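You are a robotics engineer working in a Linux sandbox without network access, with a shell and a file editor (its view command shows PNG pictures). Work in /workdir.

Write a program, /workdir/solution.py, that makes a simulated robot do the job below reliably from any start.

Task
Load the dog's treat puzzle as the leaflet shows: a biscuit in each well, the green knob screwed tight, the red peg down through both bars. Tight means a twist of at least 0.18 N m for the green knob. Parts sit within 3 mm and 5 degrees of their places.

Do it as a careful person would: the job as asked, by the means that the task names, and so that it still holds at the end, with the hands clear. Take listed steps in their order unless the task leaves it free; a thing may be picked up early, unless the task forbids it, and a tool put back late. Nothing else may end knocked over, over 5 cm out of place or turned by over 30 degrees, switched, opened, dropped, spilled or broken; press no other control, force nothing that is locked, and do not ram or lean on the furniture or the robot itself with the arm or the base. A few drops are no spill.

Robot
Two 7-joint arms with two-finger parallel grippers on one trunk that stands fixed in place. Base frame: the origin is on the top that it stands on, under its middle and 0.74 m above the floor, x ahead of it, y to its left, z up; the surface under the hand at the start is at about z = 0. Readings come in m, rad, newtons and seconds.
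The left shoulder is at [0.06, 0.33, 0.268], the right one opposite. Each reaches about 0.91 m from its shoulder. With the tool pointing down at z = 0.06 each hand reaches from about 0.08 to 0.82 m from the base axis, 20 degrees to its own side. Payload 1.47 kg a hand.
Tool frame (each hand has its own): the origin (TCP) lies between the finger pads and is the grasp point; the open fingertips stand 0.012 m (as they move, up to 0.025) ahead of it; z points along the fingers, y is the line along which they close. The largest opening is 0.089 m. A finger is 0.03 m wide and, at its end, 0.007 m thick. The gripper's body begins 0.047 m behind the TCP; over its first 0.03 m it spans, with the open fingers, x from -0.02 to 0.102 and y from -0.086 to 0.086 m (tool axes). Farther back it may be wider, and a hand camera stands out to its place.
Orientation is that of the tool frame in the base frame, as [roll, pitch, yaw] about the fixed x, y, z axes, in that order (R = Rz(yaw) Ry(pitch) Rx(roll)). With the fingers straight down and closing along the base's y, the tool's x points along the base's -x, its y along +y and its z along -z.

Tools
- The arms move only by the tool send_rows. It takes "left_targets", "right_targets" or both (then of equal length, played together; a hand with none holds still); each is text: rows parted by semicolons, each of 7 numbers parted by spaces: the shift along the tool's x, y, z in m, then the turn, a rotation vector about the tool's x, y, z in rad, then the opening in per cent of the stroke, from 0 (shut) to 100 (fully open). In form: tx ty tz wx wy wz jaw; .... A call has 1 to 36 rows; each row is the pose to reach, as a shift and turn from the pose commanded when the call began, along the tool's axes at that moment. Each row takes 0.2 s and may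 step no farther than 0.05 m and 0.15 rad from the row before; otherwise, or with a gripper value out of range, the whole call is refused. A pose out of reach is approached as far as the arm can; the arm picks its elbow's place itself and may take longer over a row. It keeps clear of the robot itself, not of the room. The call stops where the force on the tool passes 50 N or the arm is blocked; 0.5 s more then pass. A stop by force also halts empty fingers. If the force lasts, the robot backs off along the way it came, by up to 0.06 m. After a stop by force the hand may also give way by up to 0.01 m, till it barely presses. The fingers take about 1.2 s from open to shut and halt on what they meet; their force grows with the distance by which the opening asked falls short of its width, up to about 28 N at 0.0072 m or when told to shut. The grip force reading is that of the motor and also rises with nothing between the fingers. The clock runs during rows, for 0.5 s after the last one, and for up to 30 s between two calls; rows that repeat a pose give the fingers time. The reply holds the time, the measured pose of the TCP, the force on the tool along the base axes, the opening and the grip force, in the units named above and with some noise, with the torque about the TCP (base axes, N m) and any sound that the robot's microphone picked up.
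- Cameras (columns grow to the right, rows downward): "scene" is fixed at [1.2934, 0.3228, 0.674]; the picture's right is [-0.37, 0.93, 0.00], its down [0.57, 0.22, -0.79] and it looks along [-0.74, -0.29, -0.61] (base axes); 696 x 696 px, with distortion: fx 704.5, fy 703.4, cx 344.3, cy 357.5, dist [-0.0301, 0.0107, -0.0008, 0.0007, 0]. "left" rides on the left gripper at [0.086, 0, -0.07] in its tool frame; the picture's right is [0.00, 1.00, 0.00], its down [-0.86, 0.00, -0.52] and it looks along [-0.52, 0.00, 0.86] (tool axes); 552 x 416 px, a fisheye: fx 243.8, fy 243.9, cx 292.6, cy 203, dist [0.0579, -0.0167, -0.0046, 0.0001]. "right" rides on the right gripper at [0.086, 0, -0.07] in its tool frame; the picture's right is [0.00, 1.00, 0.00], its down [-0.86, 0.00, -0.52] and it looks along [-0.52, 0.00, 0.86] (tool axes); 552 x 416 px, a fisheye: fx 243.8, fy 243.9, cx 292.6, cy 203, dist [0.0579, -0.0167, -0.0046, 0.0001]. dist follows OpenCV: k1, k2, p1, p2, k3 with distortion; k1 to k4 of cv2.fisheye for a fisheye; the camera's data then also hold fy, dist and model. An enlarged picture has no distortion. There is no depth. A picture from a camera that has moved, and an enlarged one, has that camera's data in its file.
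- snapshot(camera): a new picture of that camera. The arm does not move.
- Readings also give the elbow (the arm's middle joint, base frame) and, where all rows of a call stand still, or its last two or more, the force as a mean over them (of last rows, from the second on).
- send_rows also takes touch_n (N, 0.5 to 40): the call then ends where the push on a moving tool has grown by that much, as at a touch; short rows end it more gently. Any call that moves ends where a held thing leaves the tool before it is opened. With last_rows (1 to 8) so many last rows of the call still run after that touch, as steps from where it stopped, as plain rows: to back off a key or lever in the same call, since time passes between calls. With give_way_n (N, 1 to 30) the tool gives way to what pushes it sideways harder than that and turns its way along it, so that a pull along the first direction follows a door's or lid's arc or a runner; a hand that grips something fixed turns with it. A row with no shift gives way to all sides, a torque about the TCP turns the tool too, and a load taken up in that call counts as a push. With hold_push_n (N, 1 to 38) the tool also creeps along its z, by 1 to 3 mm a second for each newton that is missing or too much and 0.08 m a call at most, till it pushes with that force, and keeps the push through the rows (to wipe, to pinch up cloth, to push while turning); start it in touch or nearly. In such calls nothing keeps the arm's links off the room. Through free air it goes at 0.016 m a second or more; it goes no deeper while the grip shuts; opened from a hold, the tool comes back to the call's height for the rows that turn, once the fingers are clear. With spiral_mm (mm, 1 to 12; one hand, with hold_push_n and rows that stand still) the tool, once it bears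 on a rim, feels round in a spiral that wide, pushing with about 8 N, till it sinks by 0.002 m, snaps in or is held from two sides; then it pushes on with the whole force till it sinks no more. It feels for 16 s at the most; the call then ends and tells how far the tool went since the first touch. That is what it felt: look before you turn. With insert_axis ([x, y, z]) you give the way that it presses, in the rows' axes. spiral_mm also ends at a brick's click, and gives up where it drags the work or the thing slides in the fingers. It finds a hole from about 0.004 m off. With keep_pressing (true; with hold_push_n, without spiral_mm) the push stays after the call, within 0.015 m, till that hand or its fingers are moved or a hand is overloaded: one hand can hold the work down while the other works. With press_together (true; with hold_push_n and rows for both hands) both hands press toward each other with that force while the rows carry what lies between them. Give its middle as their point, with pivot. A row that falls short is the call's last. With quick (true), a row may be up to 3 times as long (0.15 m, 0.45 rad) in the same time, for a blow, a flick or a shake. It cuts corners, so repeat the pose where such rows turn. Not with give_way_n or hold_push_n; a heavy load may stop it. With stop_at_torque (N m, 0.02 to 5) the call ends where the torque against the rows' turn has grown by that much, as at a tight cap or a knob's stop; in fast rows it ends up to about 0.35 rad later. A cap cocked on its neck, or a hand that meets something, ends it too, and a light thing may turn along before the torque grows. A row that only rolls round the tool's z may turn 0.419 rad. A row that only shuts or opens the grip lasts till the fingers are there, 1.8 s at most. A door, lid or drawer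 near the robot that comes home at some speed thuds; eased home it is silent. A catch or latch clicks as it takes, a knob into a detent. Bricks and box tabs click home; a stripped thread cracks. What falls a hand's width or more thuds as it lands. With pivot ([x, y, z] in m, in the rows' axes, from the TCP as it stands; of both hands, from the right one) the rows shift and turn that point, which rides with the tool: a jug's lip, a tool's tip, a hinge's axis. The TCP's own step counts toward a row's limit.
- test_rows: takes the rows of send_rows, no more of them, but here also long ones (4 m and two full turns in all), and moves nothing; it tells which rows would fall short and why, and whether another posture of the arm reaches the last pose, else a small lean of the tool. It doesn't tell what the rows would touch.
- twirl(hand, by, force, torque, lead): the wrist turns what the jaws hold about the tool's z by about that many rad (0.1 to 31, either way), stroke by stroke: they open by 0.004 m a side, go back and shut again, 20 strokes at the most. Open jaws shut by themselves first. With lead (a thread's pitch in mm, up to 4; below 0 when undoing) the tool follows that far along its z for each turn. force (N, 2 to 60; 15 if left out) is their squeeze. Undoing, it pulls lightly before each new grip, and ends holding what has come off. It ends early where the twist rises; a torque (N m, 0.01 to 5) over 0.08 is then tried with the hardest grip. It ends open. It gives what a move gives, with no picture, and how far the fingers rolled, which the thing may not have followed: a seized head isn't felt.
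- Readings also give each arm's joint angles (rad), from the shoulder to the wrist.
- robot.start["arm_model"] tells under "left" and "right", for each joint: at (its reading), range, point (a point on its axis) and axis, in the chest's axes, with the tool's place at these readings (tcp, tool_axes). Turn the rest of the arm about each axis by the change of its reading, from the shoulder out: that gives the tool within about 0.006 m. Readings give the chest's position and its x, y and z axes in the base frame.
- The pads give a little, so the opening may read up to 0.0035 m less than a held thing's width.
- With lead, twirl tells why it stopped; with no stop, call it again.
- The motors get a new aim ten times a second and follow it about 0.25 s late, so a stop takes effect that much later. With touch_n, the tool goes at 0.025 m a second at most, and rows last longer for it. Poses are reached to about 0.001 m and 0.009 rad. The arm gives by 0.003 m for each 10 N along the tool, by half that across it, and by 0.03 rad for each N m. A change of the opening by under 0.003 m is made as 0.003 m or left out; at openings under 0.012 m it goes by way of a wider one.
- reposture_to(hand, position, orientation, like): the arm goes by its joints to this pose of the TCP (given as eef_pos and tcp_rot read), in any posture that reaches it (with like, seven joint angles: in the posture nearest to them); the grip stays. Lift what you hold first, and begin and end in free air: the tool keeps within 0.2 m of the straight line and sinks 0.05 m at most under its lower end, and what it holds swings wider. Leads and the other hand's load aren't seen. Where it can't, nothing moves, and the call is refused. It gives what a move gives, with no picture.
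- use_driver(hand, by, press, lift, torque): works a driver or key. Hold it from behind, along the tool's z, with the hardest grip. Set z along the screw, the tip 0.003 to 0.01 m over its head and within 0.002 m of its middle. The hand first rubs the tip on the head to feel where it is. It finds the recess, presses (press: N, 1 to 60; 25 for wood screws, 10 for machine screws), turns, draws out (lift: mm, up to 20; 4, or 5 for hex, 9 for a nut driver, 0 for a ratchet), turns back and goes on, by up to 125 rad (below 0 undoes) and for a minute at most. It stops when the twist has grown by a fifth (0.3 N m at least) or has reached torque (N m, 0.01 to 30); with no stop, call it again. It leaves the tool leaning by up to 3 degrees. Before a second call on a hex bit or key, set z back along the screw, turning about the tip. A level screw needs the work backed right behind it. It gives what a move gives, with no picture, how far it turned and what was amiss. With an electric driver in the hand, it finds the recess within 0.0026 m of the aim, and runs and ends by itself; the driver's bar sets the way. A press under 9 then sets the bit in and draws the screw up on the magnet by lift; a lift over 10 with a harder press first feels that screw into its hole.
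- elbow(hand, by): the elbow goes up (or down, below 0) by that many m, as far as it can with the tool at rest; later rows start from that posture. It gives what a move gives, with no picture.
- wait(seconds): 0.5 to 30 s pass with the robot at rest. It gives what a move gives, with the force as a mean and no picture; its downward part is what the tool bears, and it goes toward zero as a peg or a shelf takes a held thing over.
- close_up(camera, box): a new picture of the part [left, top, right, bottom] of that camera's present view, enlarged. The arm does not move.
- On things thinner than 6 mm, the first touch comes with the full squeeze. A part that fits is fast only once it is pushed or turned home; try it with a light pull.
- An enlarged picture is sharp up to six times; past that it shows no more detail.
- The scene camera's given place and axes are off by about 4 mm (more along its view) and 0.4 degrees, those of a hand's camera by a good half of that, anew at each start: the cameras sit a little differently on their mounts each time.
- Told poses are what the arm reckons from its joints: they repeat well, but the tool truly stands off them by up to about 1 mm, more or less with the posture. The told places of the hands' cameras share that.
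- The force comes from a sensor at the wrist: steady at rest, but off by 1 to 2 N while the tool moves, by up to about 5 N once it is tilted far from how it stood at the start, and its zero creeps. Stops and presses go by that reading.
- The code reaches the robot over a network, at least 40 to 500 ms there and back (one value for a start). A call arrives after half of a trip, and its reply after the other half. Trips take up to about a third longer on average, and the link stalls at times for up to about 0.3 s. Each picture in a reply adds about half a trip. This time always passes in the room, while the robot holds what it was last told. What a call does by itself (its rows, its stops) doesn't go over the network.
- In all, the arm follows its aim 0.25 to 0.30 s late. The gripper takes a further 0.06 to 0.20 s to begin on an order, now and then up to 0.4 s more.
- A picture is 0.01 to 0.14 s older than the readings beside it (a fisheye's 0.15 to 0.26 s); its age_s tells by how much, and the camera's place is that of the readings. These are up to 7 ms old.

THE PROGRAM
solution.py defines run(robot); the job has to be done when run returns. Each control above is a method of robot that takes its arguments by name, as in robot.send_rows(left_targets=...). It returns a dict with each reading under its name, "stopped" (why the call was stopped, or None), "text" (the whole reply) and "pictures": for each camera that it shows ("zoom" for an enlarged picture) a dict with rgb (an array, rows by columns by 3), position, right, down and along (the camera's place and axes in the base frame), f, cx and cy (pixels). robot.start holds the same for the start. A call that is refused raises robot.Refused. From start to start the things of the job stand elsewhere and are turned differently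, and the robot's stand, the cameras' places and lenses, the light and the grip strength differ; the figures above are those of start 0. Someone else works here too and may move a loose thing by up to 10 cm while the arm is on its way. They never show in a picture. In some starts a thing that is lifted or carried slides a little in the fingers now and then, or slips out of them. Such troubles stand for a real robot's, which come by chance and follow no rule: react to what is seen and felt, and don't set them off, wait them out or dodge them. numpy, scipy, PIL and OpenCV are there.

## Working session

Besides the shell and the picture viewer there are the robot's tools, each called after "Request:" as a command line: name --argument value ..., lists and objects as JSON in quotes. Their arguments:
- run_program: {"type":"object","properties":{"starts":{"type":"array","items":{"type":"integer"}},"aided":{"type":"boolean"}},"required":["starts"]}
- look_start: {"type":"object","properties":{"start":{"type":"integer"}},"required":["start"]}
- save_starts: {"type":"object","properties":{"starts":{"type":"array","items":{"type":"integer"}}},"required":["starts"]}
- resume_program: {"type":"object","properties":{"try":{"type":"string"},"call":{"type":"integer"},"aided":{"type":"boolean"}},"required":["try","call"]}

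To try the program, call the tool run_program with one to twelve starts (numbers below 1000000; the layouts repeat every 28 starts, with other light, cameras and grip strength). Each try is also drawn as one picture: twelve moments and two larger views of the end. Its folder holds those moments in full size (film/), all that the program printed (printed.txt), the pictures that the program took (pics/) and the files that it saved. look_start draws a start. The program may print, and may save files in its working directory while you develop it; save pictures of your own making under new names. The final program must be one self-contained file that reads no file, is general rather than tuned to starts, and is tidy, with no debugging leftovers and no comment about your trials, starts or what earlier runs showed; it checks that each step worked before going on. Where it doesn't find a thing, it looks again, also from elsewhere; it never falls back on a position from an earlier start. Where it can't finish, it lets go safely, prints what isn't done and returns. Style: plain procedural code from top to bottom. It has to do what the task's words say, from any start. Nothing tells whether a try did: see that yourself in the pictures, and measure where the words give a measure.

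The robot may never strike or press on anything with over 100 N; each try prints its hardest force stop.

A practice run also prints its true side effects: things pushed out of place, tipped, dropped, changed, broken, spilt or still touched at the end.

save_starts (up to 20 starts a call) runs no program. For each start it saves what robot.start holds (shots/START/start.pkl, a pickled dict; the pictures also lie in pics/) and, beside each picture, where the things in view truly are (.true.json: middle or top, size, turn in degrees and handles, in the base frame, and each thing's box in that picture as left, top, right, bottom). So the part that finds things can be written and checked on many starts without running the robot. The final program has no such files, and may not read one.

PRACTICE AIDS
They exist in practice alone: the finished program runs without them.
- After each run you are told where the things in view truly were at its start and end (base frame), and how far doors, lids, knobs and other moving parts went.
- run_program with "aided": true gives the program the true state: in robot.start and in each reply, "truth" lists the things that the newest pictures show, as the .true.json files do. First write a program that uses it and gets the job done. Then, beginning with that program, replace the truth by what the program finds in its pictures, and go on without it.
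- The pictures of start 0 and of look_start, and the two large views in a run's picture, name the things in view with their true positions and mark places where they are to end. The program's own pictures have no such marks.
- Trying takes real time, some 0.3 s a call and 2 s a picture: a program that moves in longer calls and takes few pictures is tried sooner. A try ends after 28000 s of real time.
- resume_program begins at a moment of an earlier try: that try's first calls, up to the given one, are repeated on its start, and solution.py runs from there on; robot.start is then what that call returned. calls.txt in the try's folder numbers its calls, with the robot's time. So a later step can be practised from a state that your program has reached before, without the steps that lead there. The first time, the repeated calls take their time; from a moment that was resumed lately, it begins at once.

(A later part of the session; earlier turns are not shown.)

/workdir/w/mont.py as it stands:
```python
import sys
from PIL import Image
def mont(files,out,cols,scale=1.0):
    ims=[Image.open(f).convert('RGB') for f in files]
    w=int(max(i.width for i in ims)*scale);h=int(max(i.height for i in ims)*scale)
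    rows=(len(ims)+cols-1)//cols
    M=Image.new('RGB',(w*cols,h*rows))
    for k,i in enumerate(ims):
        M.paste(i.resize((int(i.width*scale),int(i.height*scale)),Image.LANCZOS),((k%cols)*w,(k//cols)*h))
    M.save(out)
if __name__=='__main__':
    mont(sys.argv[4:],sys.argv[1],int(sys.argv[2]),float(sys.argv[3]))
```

View /workdir/w/m.png

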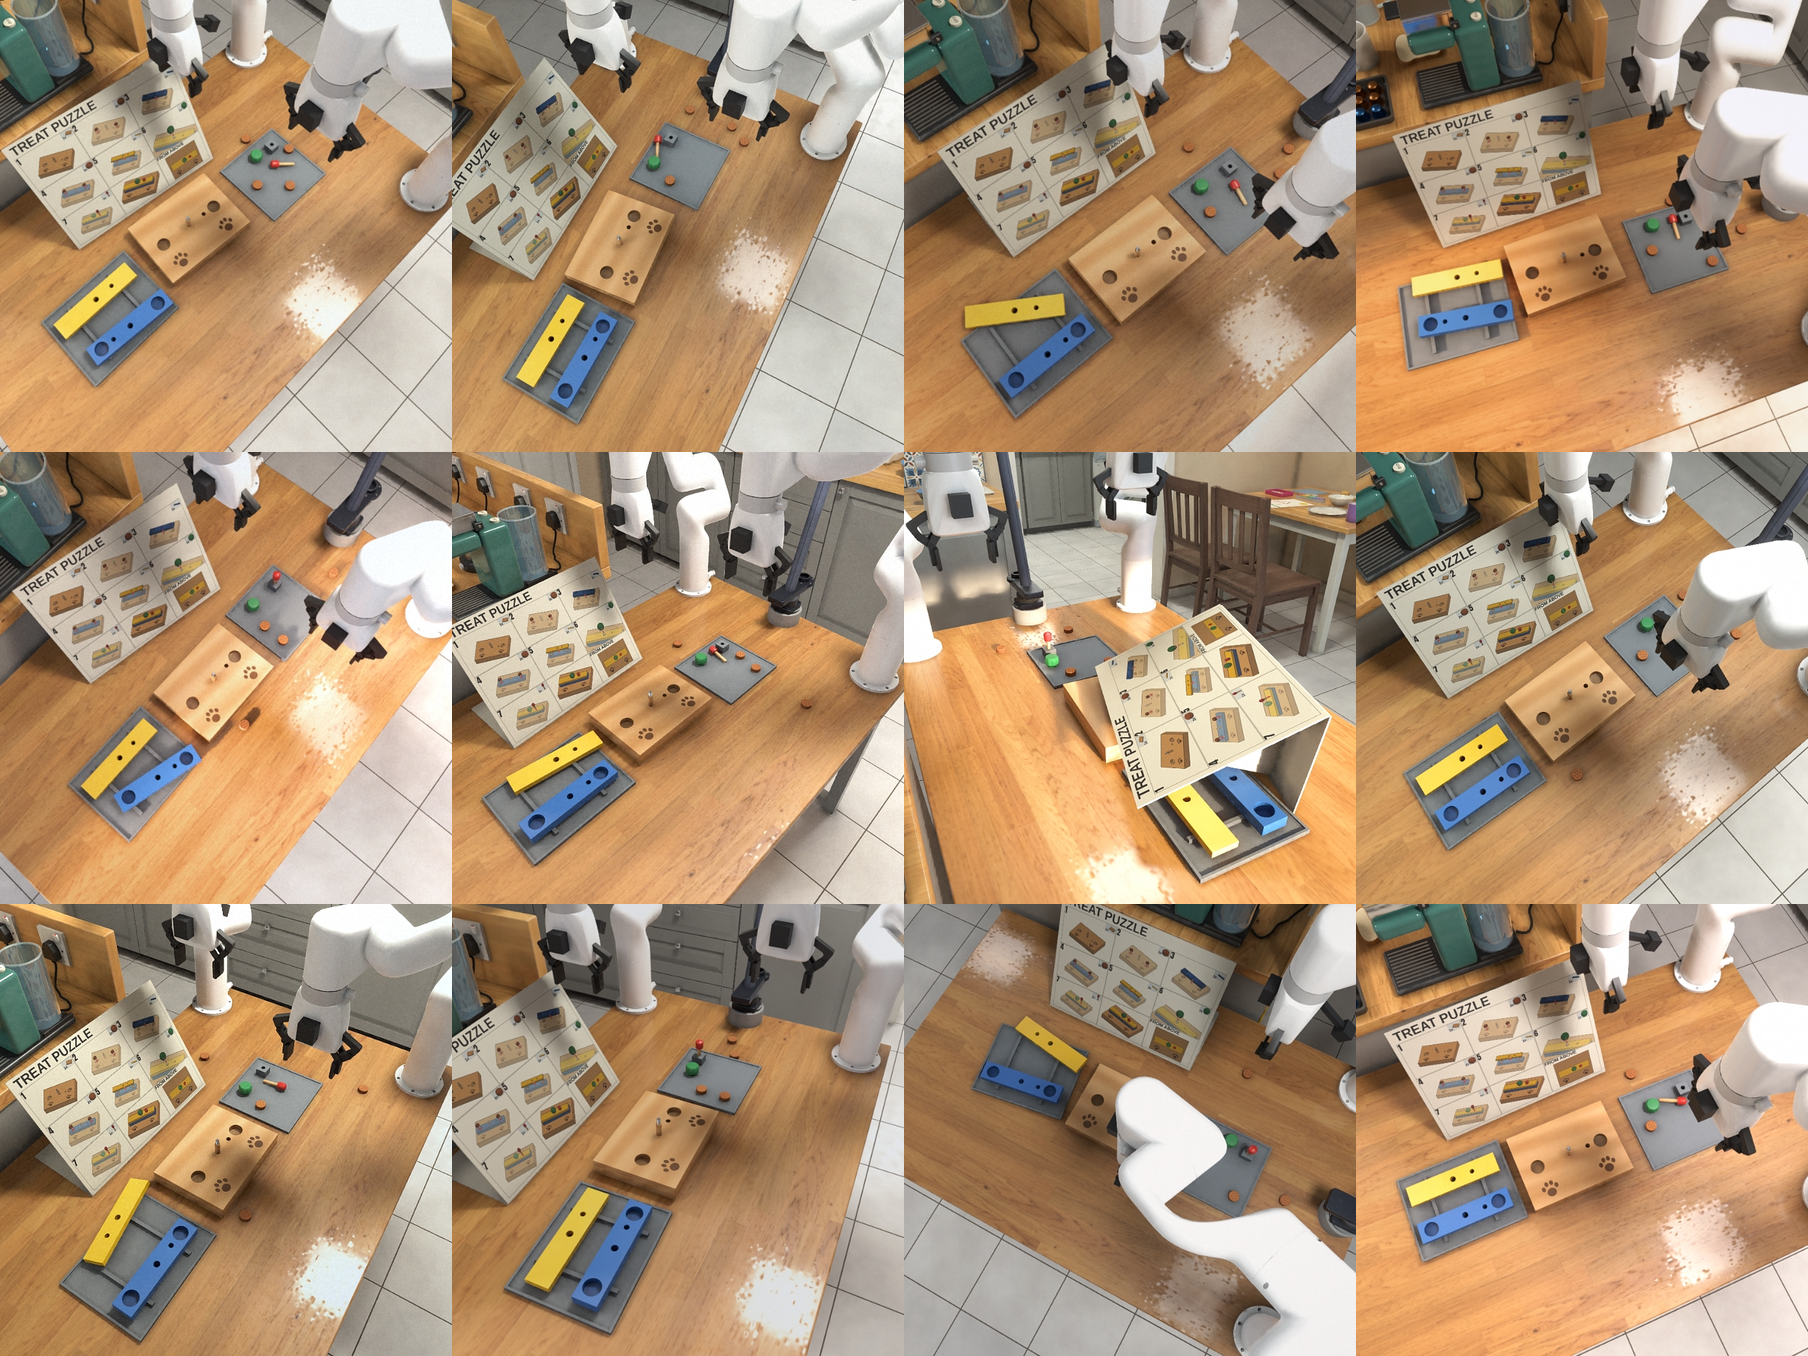

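View /workdir/w/m2.png

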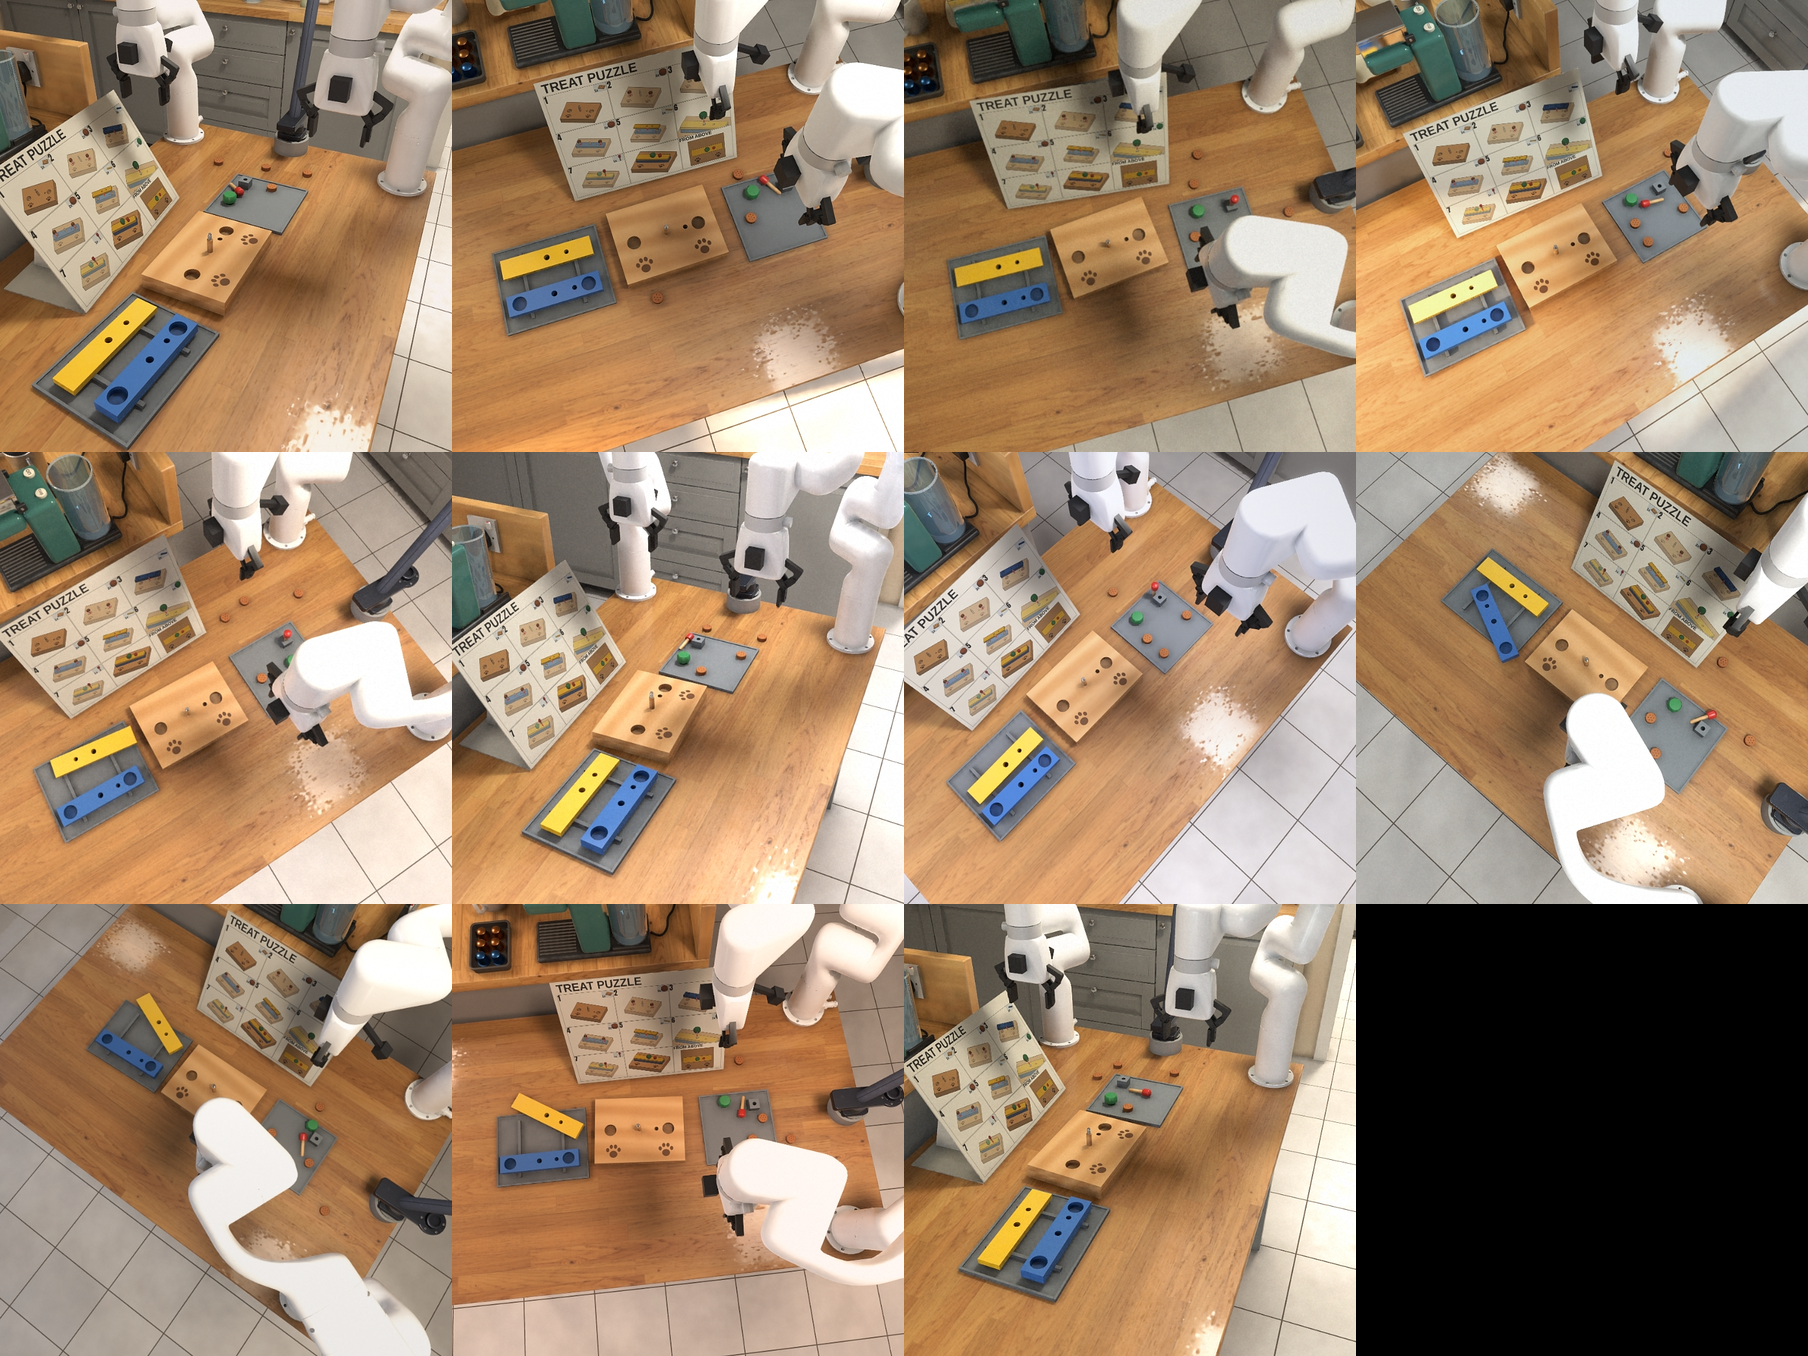

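```bash
cd /workdir; cat > solution.py <<'E'
import numpy as np
def proj(p,P):
    d=np.array(P)-p['position']
    return p['cx']+p['f']*d@p['right']/(d@p['along']), p['cy']+p['f']*d@p['down']/(d@p['along'])
def run(robot):
    s=robot.start
    print([m for m in dir(robot) if not m.startswith('_')])
    p=s['pictures']['scene']
    for box in ([40,70,400,330],[60,110,180,230],[160,90,280,210],[260,70,380,190],[80,180,200,300],[170,160,290,280],[270,140,390,260],[100,220,220,340],[190,200,310,320],[220,270,410,450],[50,340,260,540],[400,220,560,380]):
        r=robot.close_up(camera='scene',box=box)
        z=r['pictures']['zoom']
        print({k:(v if k!='rgb' else v.shape) for k,v in z.items()})
    print(r['text'])
    print(r.keys())
E
```

```text
(no output)
```

Request:
run_program --starts '[2]' --aided true

```text
start 2: the program ran to its end; ended at 3 s after 12 calls; force stops 0; side effects: none; picture: runs/003_start2/film.png
truly, at the start (base frame, m): treat puzzle base middle [0.587, -0.009, 0.042], turned -178.0 degrees; blue bar middle [0.855, 0.065, 0.024], turned 180.0 degrees; yellow bar middle [0.855, -0.025, 0.02], turned 180.0 degrees; dog biscuit middle [0.37, 0.08, 0.013], turned 180.0 degrees; dog biscuit middle [0.246, -0.125, 0.007], turned 7.0 degrees; dog biscuit middle [0.123, 0.029, 0.007], turned 6.0 degrees; dog biscuit middle [0.37, 0.02, 0.013], turned 180.0 degrees; red peg middle [0.269, -0.056, 0.039], turned 122.0 degrees; green knob middle [0.345, -0.04, 0.019], turned 180.0 degrees; coffee maker water tank middle [0.552, -0.49, 0.277], turned 90.0 degrees; treat puzzle leaflet middle [0.632, -0.264, 0.133], turned 179.0 degrees; biscuit board middle [0.31, 0.02, 0.014], turned 180.0 degrees; capsule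 coffee maker cord middle [0.44, -0.543, 0.189]; capsule coffee maker middle [0.65, -0.49, 0.285], turned 90.0 degrees; coffee maker lid middle [0.721, -0.49, 0.399], turned to -0.0 degrees (shut 0.0, open 85.0)
truly, at the end (base frame, m): treat puzzle base middle [0.587, -0.009, 0.042], turned -178.0 degrees; blue bar middle [0.855, 0.065, 0.024], turned 180.0 degrees; yellow bar middle [0.855, -0.025, 0.02], turned 180.0 degrees; dog biscuit middle [0.37, 0.08, 0.013], turned 180.0 degrees; dog biscuit middle [0.246, -0.125, 0.007], turned 7.0 degrees; dog biscuit middle [0.123, 0.029, 0.007], turned 6.0 degrees; dog biscuit middle [0.37, 0.02, 0.013], turned 180.0 degrees; red peg middle [0.269, -0.056, 0.039], turned 122.0 degrees; green knob middle [0.345, -0.04, 0.019], turned 180.0 degrees; coffee maker water tank middle [0.552, -0.49, 0.277], turned 90.0 degrees; treat puzzle leaflet middle [0.632, -0.264, 0.133], turned 179.0 degrees; biscuit board middle [0.31, 0.02, 0.014], turned 180.0 degrees; capsule coffee maker cord middle [0.44, -0.543, 0.189]; capsule coffee maker middle [0.65, -0.49, 0.285], turned 90.0 degrees; coffee maker lid middle [0.721, -0.49, 0.399], turned to -0.0 degrees (shut 0.0, open 85.0)
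truly, parts that move: coffee maker lid turns from 0 (shut) to 85 (open) degrees: -0 at the start, -0 to -0 on the way, -0 at the end
_s': 0.107, 'rgb': (696, 696, 3)}
{'position': array([0.6375, 0.2516, 1.0643]), 'right': array([-0.9424,  0.3345,  0.    ]), 'down': array([ 0.3239,  0.9125, -0.2498]), 'along': array([-0.0836, -0.2355, -0.9683]), 'f': 3964.6, 'cx': 488.5, 'cy': 1659.7, 'age_s': 0.095, 'rgb': (696, 696, 3)}
{'position': array([0.6375, 0.2516, 1.0643]), 'right': array([-0.9424,  0.3345,  0.    ]), 'down': array([ 0.3239,  0.9125, -0.2498]), 'along': array([-0.0836, -0.2355, -0.9683]), 'f': 3959.1, 'cx': 1524.4, 'cy': 1025.3, 'age_s': 0.102, 'rgb': (696, 696, 3)}
{'position': array([0.6375, 0.2516, 1.0643]), 'right': array([-0.9424,  0.3345,  0.    ]), 'down': array([ 0.3239,  0.9125, -0.2498]), 'along': array([-0.0836, -0.2355, -0.9683]), 'f': 3975.4, 'cx': 1008.0, 'cy': 1142.5, 'age_s': 0.099, 'rgb': (696, 696, 3)}
{'position': array([0.6375, 0.2516, 1.0643]), 'right': array([-0.9424,  0.3345,  0.    ]), 'down': array([ 0.3239,  0.9125, -0.2498]), 'along': array([-0.0836, -0.2355, -0.9683]), 'f': 3983.6, 'cx': 430.9, 'cy': 1259.0, 'age_s': 0.097, 'rgb': (696, 696, 3)}
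{'position': array([0.6375, 0.2516, 1.0643]), 'right': array([-0.9424,  0.3345,  0.    ]), 'down': array([ 0.3239,  0.9125, -0.2498]), 'along': array([-0.0836, -0.2355, -0.9683]), 'f': 3970.0, 'cx': 1411.1, 'cy': 795.6, 'age_s': 0.094, 'rgb': (696, 696, 3)}
{'position': array([0.6375, 0.2516, 1.0643]), 'right': array([-0.9424,  0.3345,  0.    ]), 'down': array([ 0.3239,  0.9125, -0.2498]), 'along': array([-0.0836, -0.2355, -0.9683]), 'f': 3989.1, 'cx': 893.8, 'cy': 913.0, 'age_s': 0.115, 'rgb': (696, 696, 3)}
{'position': array([0.6375, 0.2516, 1.0643]), 'right': array([-0.9424,  0.3345,  0.    ]), 'down': array([ 0.3239,  0.9125, -0.2498]), 'along': array([-0.0836, -0.2355, -0.9683]), 'f': 2527.5, 'cx': 455.5, 'cy': 338.6, 'age_s': 0.112, 'rgb': (696, 696, 3)}
{'position': array([0.6375, 0.2516, 1.0643]), 'right': array([-0.9424,  0.3345,  0.    ]), 'down': array([ 0.3239,  0.9125, -0.2498]), 'along': array([-0.0836, -0.2355, -0.9683]), 'f': 2263.2, 'cx': 972.2, 'cy': 74.6, 'age_s': 0.089, 'rgb': (696, 696, 3)}
{'position': array([0.6375, 0.2516, 1.0643]), 'right': array([-0.9424,  0.3345,  0.    ]), 'down': array([ 0.3239,  0.9125, -0.2498]), 'along': array([-0.0836, -0.2355, -0.9683]), 'f': 2991.8, 'cx': -241.1, 'cy': 597.9, 'age_s': 0.11, 'rgb': (696, 696, 3)}
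4.33 times; it has an f, cx and cy of its own
dict_keys(['stopped', 'text', '4.33 times; it has an f, cx and cy of its own', 'truth', 'pictures'])
```

Request:
save_starts --starts '[40,43,68,71,96,99]'

```text
shots/40: start.pkl, pics/000_scene.true.json, pics/000_right.true.json, pics/000_left.true.json
shots/43: start.pkl, pics/000_scene.true.json, pics/000_right.true.json, pics/000_left.true.json
shots/68: start.pkl, pics/000_scene.true.json, pics/000_right.true.json, pics/000_left.true.json
shots/71: start.pkl, pics/000_scene.true.json, pics/000_right.true.json, pics/000_left.true.json
shots/96: start.pkl, pics/000_scene.true.json, pics/000_right.true.json, pics/000_left.true.json
start 99: the simulator could not run this start; take another
```

```bash
cd /workdir; ls runs/003_start2 runs/003_start2/pics; cat runs/003_start2/printed.txt | head -3; cat runs/003_start2/calls.txt; python3 w/mont.py w/m.png 3 0.85 $(ls runs/003_start2/pics/*zoom*.png | head -9);  python3 w/mont.py w/m2.png 3 0.85 $(ls runs/003_start2/pics/*zoom*.png | tail -3) shots/{40,43,68,71,96}/pics/000_scene.png
```

```text
runs/003_start2:
calls.txt
film
film.png
pics
printed.txt
solution.py

runs/003_start2/pics:
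000_left.json
000_left.png
000_right.json
000_right.png
000_scene.json
000_scene.png
001_zoom.json
001_zoom.png
002_zoom.json
002_zoom.png
003_zoom.json
003_zoom.png
004_zoom.json
004_zoom.png
005_zoom.json
005_zoom.png
006_zoom.json
006_zoom.png
007_zoom.json
007_zoom.png
008_zoom.json
008_zoom.png
009_zoom.json
009_zoom.png
010_zoom.json
010_zoom.png
011_zoom.json
011_zoom.png
012_zoom.json
012_zoom.png
['Refused', 'start']
{'position': array([0.6375, 0.2516, 1.0643]), 'right': array([-0.9424,  0.3345,  0.    ]), 'down': array([ 0.3239,  0.9125, -0.2498]), 'along': array([-0.0836, -0.2355, -0.9683]), 'f': 1323.6, 'cx': 588.9, 'cy': 652.6, 'age_s': 0.089, 'rgb': (696, 696, 3)}
{'position': array([0.6375, 0.2516, 1.0643]), 'right': array([-0.9424,  0.3345,  0.    ]), 'down': array([ 0.3239,  0.9125, -0.2498]), 'along': array([-0.0836, -0.2355, -0.9683]), 'f': 3942.9, 'cx': 1636.4, 'cy': 1425.8, 'age_s': 0.097, 'rgb': (696, 696, 3)}
1 0.1 s close_up
2 0.3 s close_up
3 0.5 s close_up
4 0.8 s close_up
5 1.0 s close_up
6 1.2 s close_up
7 1.5 s close_up
8 1.7 s close_up
9 1.9 s close_up
10 2.1 s close_up
11 2.4 s close_up
12 2.6 s close_up
```

View /workdir/w/m.png

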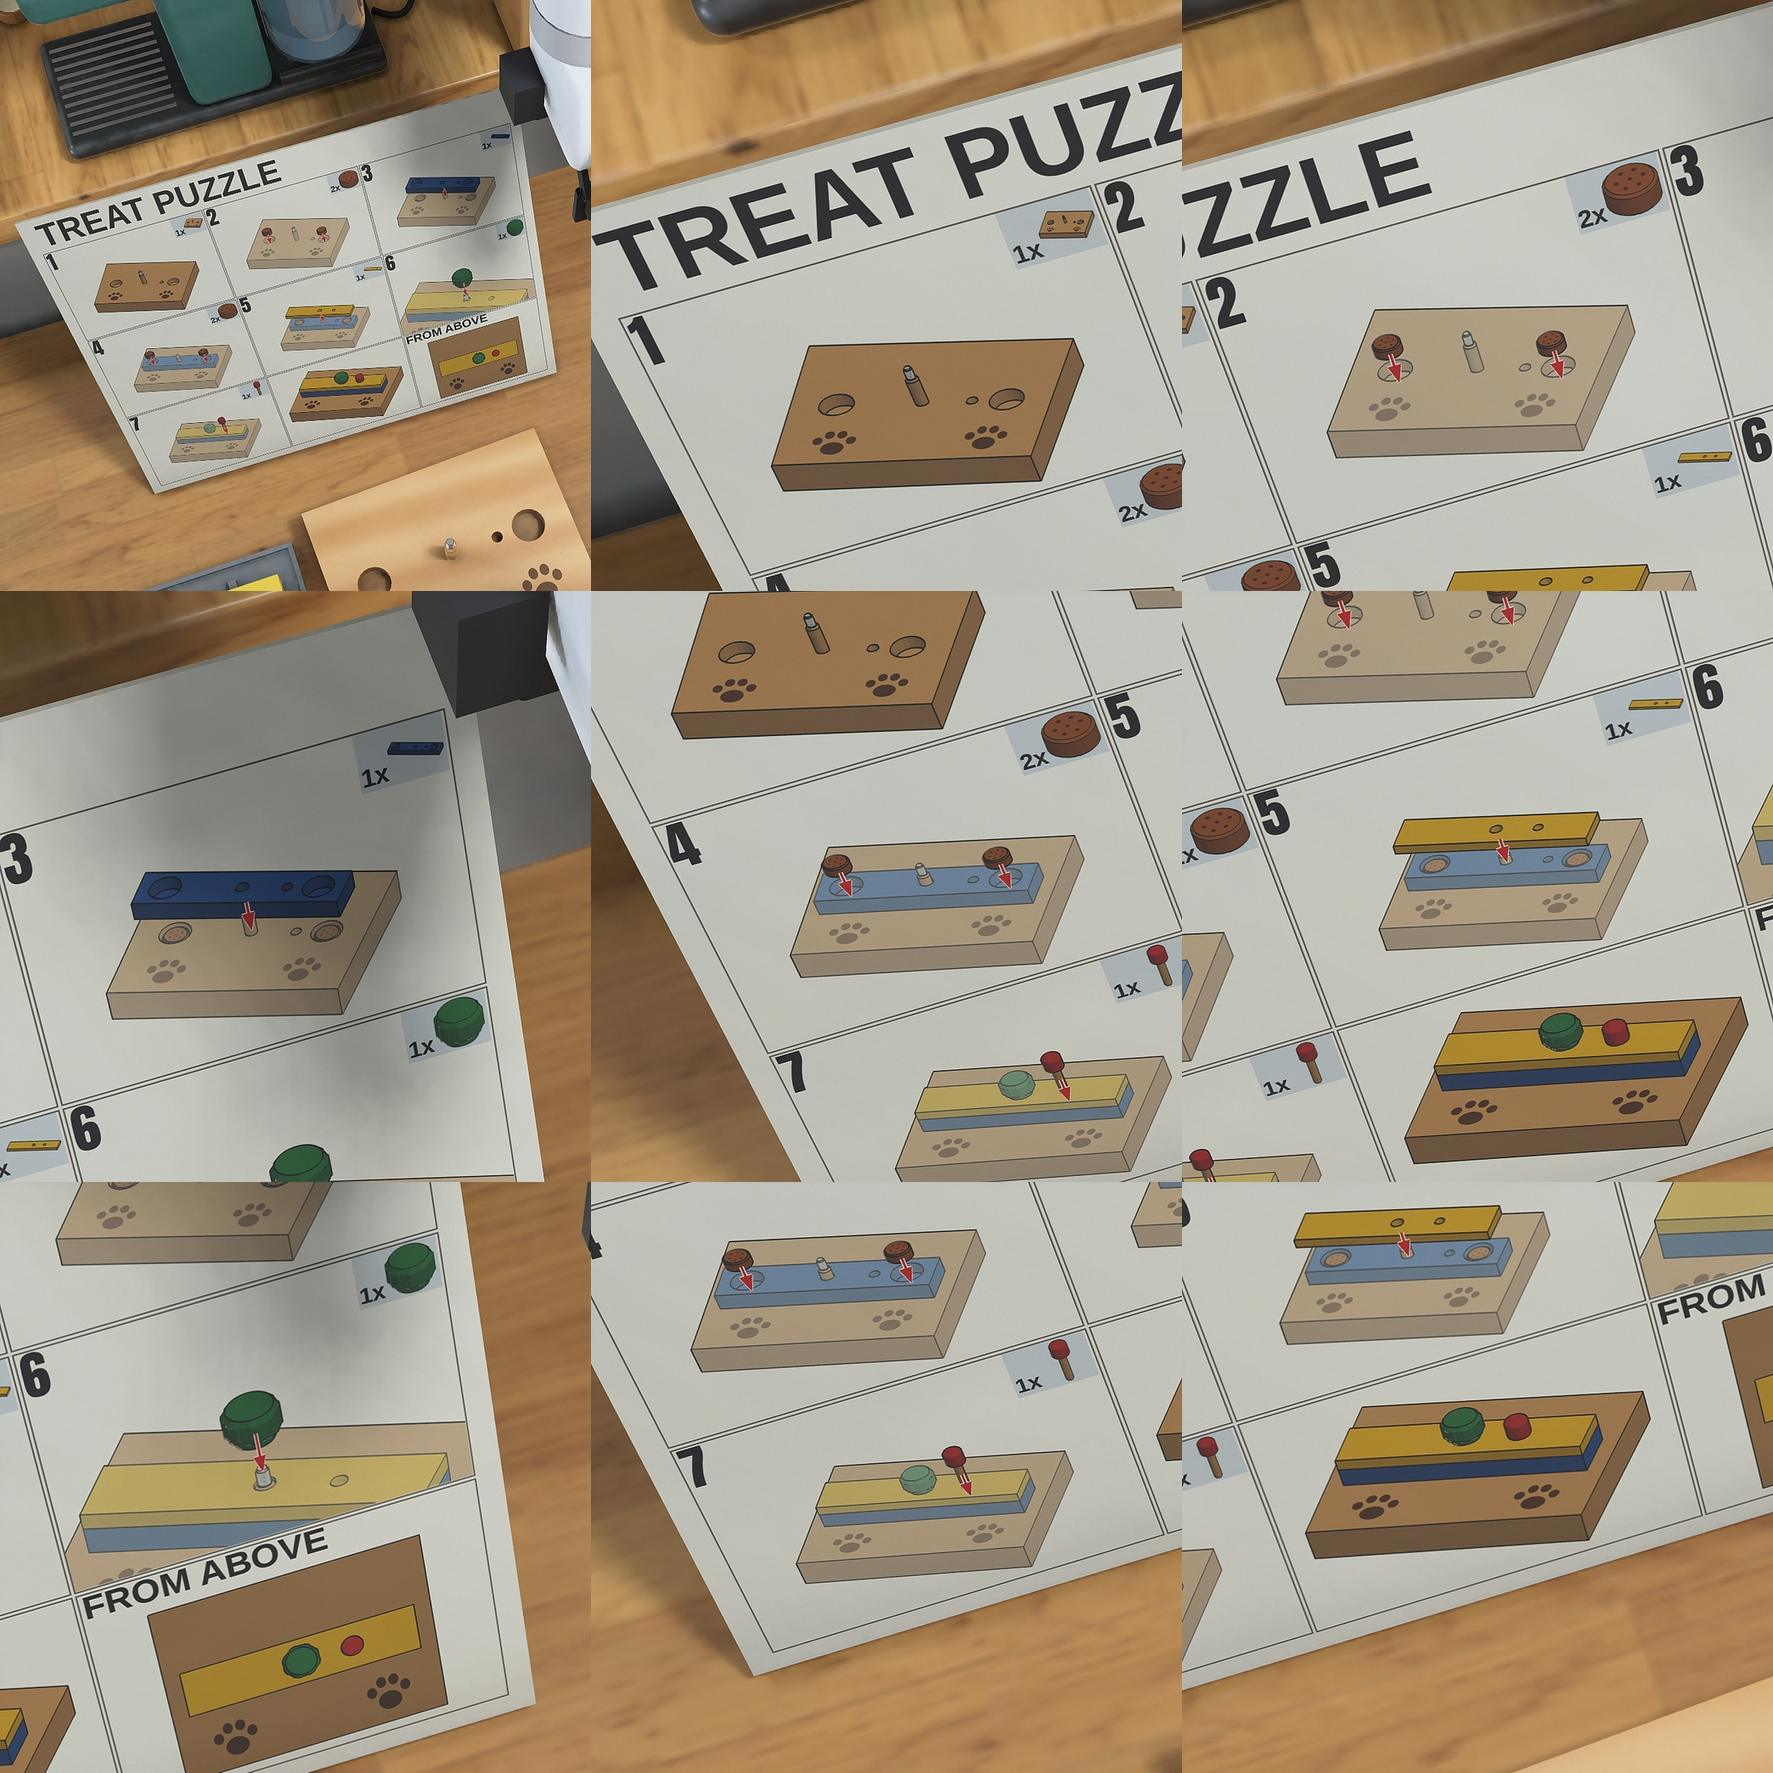

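View /workdir/w/m2.png

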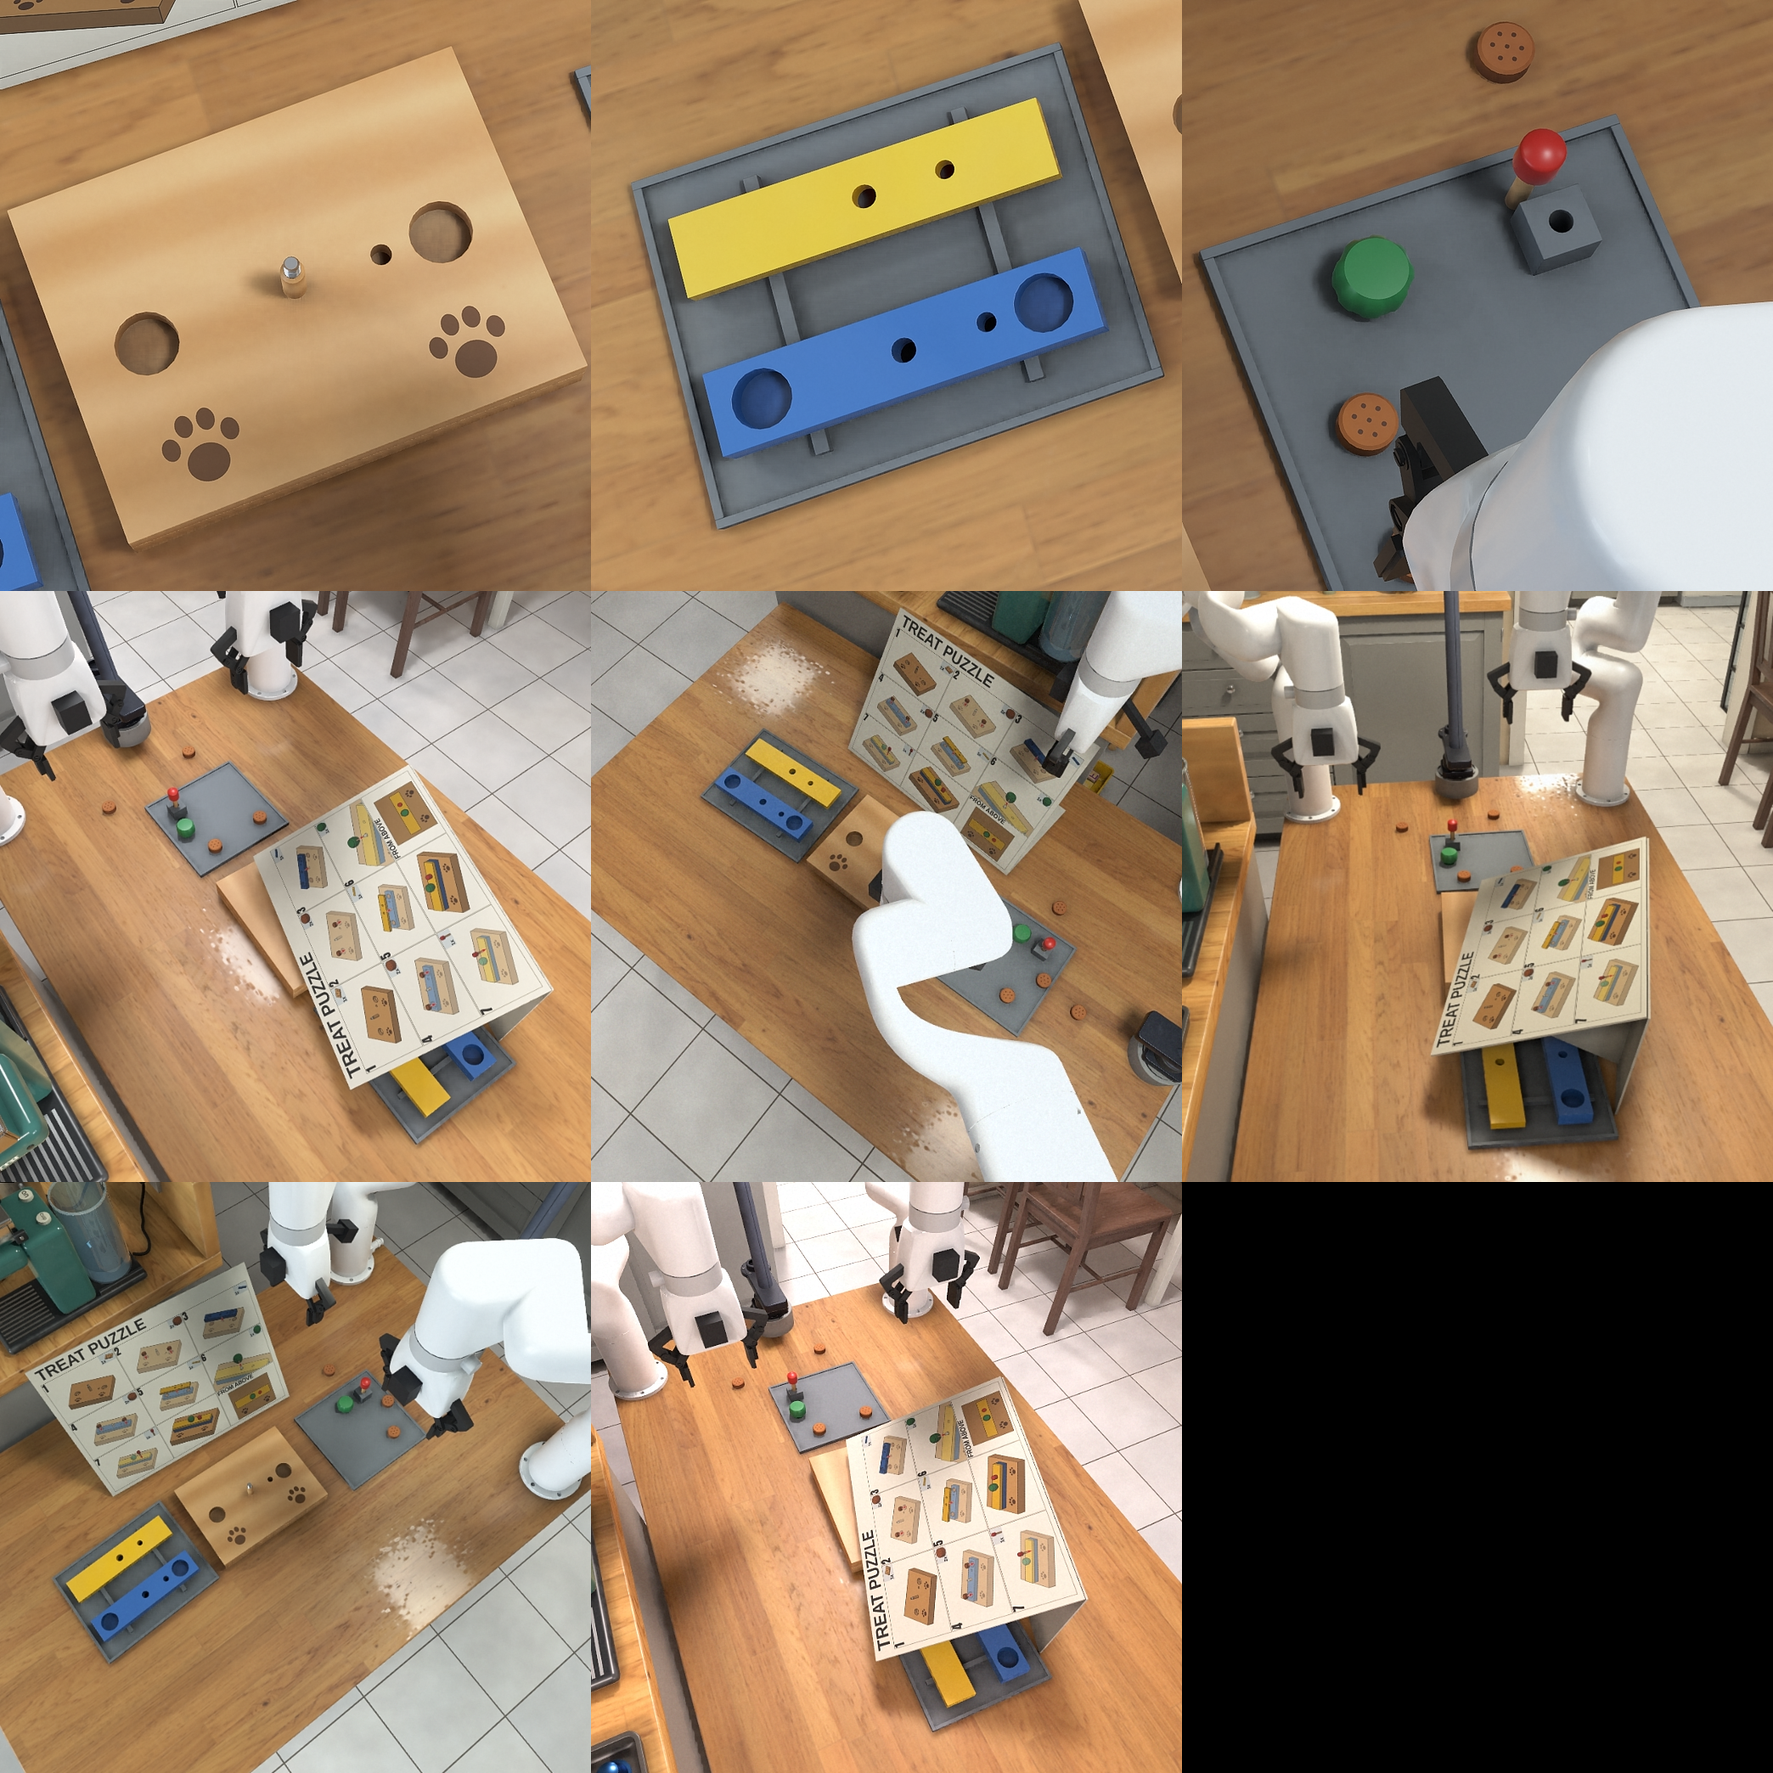

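```bash
cd /workdir; cat > w/lib0.py <<'E'
import time
import numpy as np
from scipy.spatial.transform import Rotation as Rot

def tool(yaw=0.0, lean=0.0):
    """tool down; tool x (camera side) points along yaw; lean>0 tips the fingers toward the camera side (camera up)"""
    x=np.array([np.cos(yaw),np.sin(yaw),0]); z=np.array([0,0,-1.0])
    R=np.column_stack([x,np.cross(z,x),z])
    return R@Rot.from_rotvec([0,lean,0]).as_matrix()
S={}
def note(r):
    if 'left_eef_pos' in r: S['r']=r
    return r
def pose(h='left'):
    r=S['r']; return np.array(r[h+'_eef_pos']),Rot.from_euler('xyz',r[h+'_tcp_rot']).as_matrix()
JAW={'left':100,'right':100}
def move(robot,p=None,R=None,h='left',jaw=None,step=0.04,rstep=0.13,**kw):
    if jaw is not None: JAW[h]=jaw
    while True:
        p0,R0=pose(h)
        p_=p0 if p is None else np.array(p,float); R_=R0 if R is None else R
        t=R0.T@(p_-p0); w=Rot.from_matrix(R0.T@R_).as_rotvec()
        n=int(max(1,np.ceil(np.linalg.norm(t)/step),np.ceil(np.linalg.norm(w)/rstep)))
        rows=[list(t*k/n)+list(w*k/n)+[JAW[h]] for k in range(1,min(n,36)+1)]
        r=note(robot.send_rows(**{h+'_targets':';'.join(' '.join('%.5f'%v for v in row) for row in rows)},**kw))
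        if n<=36 or r['stopped']: return r
def show(tag,h='left'):
    r=S['r']; print(tag,'t',r['clock'],r[h+'_eef_pos'],r[h+'_tcp_rot'],'q',r[h+'_joint angles'],'F',r[h+'_contact_force'],'gap',r[h+'_finger_gap'],r[h+'_gripper_force'],'stop',r['stopped'])
def proj(p,P):
    d=np.array(P)-p['position']
    x,y,z=d@p['right'],d@p['down'],d@p['along']
    if p.get('model')=='fisheye':
        r=np.hypot(x,y);th=np.arctan2(r,z);k=p['dist']
        s=th*(1+k[0]*th**2+k[1]*th**4+k[2]*th**6+k[3]*th**8)/max(r,1e-9)
        return np.array([p['cx']+p['f']*x*s,p['cy']+p['fy']*y*s])
    return np.array([p['cx']+p['f']*x/z,p['cy']+p['f']*y/z])
E
cat w/lib0.py > solution.py; cat >> solution.py <<'E'
def run(robot):
    note(robot.start)
    t=time.time()
    p,R=pose('right')
    r=move(robot,p+[0,0,0.08],h='right'); print(r['text'], list(r['pictures']), time.time()-t)
    r=move(robot,[0.2,-0.36,0.40],h='right'); show('park','right')
    r=move(robot,[0.57,0.0,0.22],tool(np.pi)); show('a'); print(time.time()-t)
    r=robot.snapshot(camera='left'); print(r['text'],r.keys()); p=r['pictures']['left']; print({k:v for k,v in p.items() if k!='rgb'}); print(time.time()-t)
    for P,hw in (([0.587,-0.009,0.03],130),([0.587,-0.009,0.03],50),([0.35,0,0.0],60)):
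        u=proj(p,P)
        r=robot.close_up(camera='left',box=[int(u[0]-hw),int(u[1]-hw),int(u[0]+hw),int(u[1]+hw)]); print(u,r['text'],{k:v for k,v in r['pictures']['zoom'].items() if k!='rgb'})
    print(time.time()-t)
    r=move(robot,[0.57,0.0,0.22],tool(np.pi/2)); show('b')
    r=move(robot,[0.57,0.0,0.22],tool(0)); show('c')
    r=move(robot,[0.57,0.0,0.22],tool(0)); show('c')
    r=robot.snapshot(camera='left')
    r=move(robot,jaw=30); show('d')
    r=robot.snapshot(camera='left')
    r=robot.snapshot(camera='scene')
    r=move(robot,[0.79,-0.025,0.15],tool(0,0.6),jaw=75); show('e')
    r=robot.snapshot(camera='left')
    r=robot.snapshot(camera='scene')
    r=robot.test_rows(left_targets='0 0 0.1 0 0 0 100; -0.2 0 0.1 0 0 0 100;0.2 0 0.3 0 0 0 100'); print(r['text'],r.keys())
    print(time.time()-t)
E
```

```text
(no output)
```

Request:
run_program --starts '[2]'

```text
start 2: the program crashed; ended at 7 s after 7 calls; force stops 0; side effects: none; picture: runs/005_start2/film.png
truly, at the start (base frame, m): treat puzzle base middle [0.587, -0.009, 0.042], turned -178.0 degrees; blue bar middle [0.855, 0.065, 0.024], turned 180.0 degrees; yellow bar middle [0.855, -0.025, 0.02], turned 180.0 degrees; dog biscuit middle [0.37, 0.08, 0.013], turned 180.0 degrees; dog biscuit middle [0.246, -0.125, 0.007], turned 7.0 degrees; dog biscuit middle [0.123, 0.029, 0.007], turned 6.0 degrees; dog biscuit middle [0.37, 0.02, 0.013], turned 180.0 degrees; red peg middle [0.269, -0.056, 0.039], turned 122.0 degrees; green knob middle [0.345, -0.04, 0.019], turned 180.0 degrees; coffee maker water tank middle [0.552, -0.49, 0.277], turned 90.0 degrees; treat puzzle leaflet middle [0.632, -0.264, 0.133], turned 179.0 degrees; biscuit board middle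 [0.31, 0.02, 0.014], turned 180.0 degrees; capsule coffee maker cord middle [0.44, -0.543, 0.189]; capsule coffee maker middle [0.65, -0.49, 0.285], turned 90.0 degrees; coffee maker lid middle [0.721, -0.49, 0.399], turned to -0.0 degrees (shut 0.0, open 85.0)
truly, at the end (base frame, m): treat puzzle base middle [0.587, -0.009, 0.042], turned -178.0 degrees; blue bar middle [0.855, 0.065, 0.024], turned 180.0 degrees; yellow bar middle [0.855, -0.025, 0.02], turned 180.0 degrees; dog biscuit middle [0.37, 0.08, 0.013], turned 180.0 degrees; dog biscuit middle [0.246, -0.125, 0.007], turned 7.0 degrees; dog biscuit middle [0.123, 0.029, 0.007], turned 6.0 degrees; dog biscuit middle [0.37, 0.02, 0.013], turned 180.0 degrees; red peg middle [0.269, -0.056, 0.039], turned 122.0 degrees; green knob middle [0.345, -0.04, 0.019], turned 180.0 degrees; treat puzzle leaflet middle [0.632, -0.264, 0.133], turned 179.0 degrees; biscuit board middle [0.31, 0.02, 0.014], turned 180.0 degrees; bar board middle [0.855, 0.02, 0.007], turned 180.0 degrees; capsule coffee maker cord middle [0.44, -0.543, 0.189]; coffee maker water tank middle [0.552, -0.49, 0.277], turned 90.0 degrees
truly, parts that move: coffee maker lid turns from 0 (shut) to 85 (open) degrees: -0 at the start, -0 to -0 on the way, -0 at the end
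.002, -3.141]
right_contact_force: [0.0, -0.1, 0.3]
right_moment: [0.01, 0.0, 0.0]
right_finger_gap: 0.0888
right_gripper_force: 0.2
right_joint angles: [1.375, -0.593, -0.747, 1.983, -0.391, 1.613, -2.44]
right_elbow: [0.069, -0.4661, 0.5329]
right joints allow a turn about the tool's z of: [5.934, -1.396]
chest position: [0.0002, 0.0, 0.268]
chest axes: [[1.0, 0.0, 0.0], [0.0, 1.0, 0.0], [0.0, 0.0, 1.0]] [] 0.9790403842926025
park t 3.1 [0.2004, -0.3604, 0.3992] [3.14, 0.005, -3.141] q [1.047, -1.267, -0.314, 2.239, -0.358, 2.121, -2.386] F [-0.2, -0.4, 0.2] gap 0.0888 0.0 stop None
a t 5.7 [0.5704, 0.001, 0.222] [-3.142, -0.002, 3.14] q [0.698, 0.485, -0.166, 1.412, 0.082, 1.253, -2.618] F [0.2, 0.3, 0.0] gap 0.0888 0.0 stop None
4.901535987854004
taken dict_keys(['stopped', 'text', 'taken', 'pictures'])
{'position': array([0.4848, 0.0006, 0.2922]), 'right': array([2.8e-03, 1.0e+00, 7.0e-04]), 'down': array([ 0.8569, -0.0028,  0.5155]), 'along': array([ 5.155e-01, -8.000e-04, -8.569e-01]), 'f': 243.8, 'cx': 292.6, 'cy': 203.0, 'fy': 243.9, 'dist': array([ 0.0579, -0.0167, -0.0046,  0.0001]), 'model': 'fisheye', 'age_s': 0.169}
6.273068428039551
[284.32145319 161.52476395] 1.62 times; it has an f, cx and cy of its own {'position': array([0.4848, 0.0006, 0.2922]), 'right': array([2.8e-03, 1.0e+00, 8.0e-04]), 'down': array([ 0.8569, -0.0029,  0.5154]), 'along': array([ 5.154e-01, -8.000e-04, -8.569e-01]), 'f': 395.6, 'cx': 298.6, 'cy': 379.0, 'age_s': 0.169}
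[284.32145319 161.52476395] 5.23 times; it has an f, cx and cy of its own {'position': array([0.4848, 0.0006, 0.2921]), 'right': array([2.9e-03, 1.0e+00, 9.0e-04]), 'down': array([ 0.857 , -0.003 ,  0.5154]), 'along': array([ 5.154e-01, -8.000e-04, -8.570e-01]), 'f': 1274.8, 'cx': 324.5, 'cy': 509.1, 'age_s': 0.18}
Traceback (most recent call last):
  File "solution.py", line 47, in run
    r=robot.close_up(camera='left',box=[int(u[0]-hw),int(u[1]-hw),int(u[0]+hw),int(u[1]+hw)]); print(u,r['text'],{k:v for k,v in r['pictures']['zoom'].items() if k!='rgb'})
Refused: -103 is not a number from 0 to 416
```

```bash
cd /workdir; sed -i 's/,(\[0.35,0,0.0\],60))/,([0.51,-0.009,0.03],30))/' solution.py
```

```text
(no output)
```

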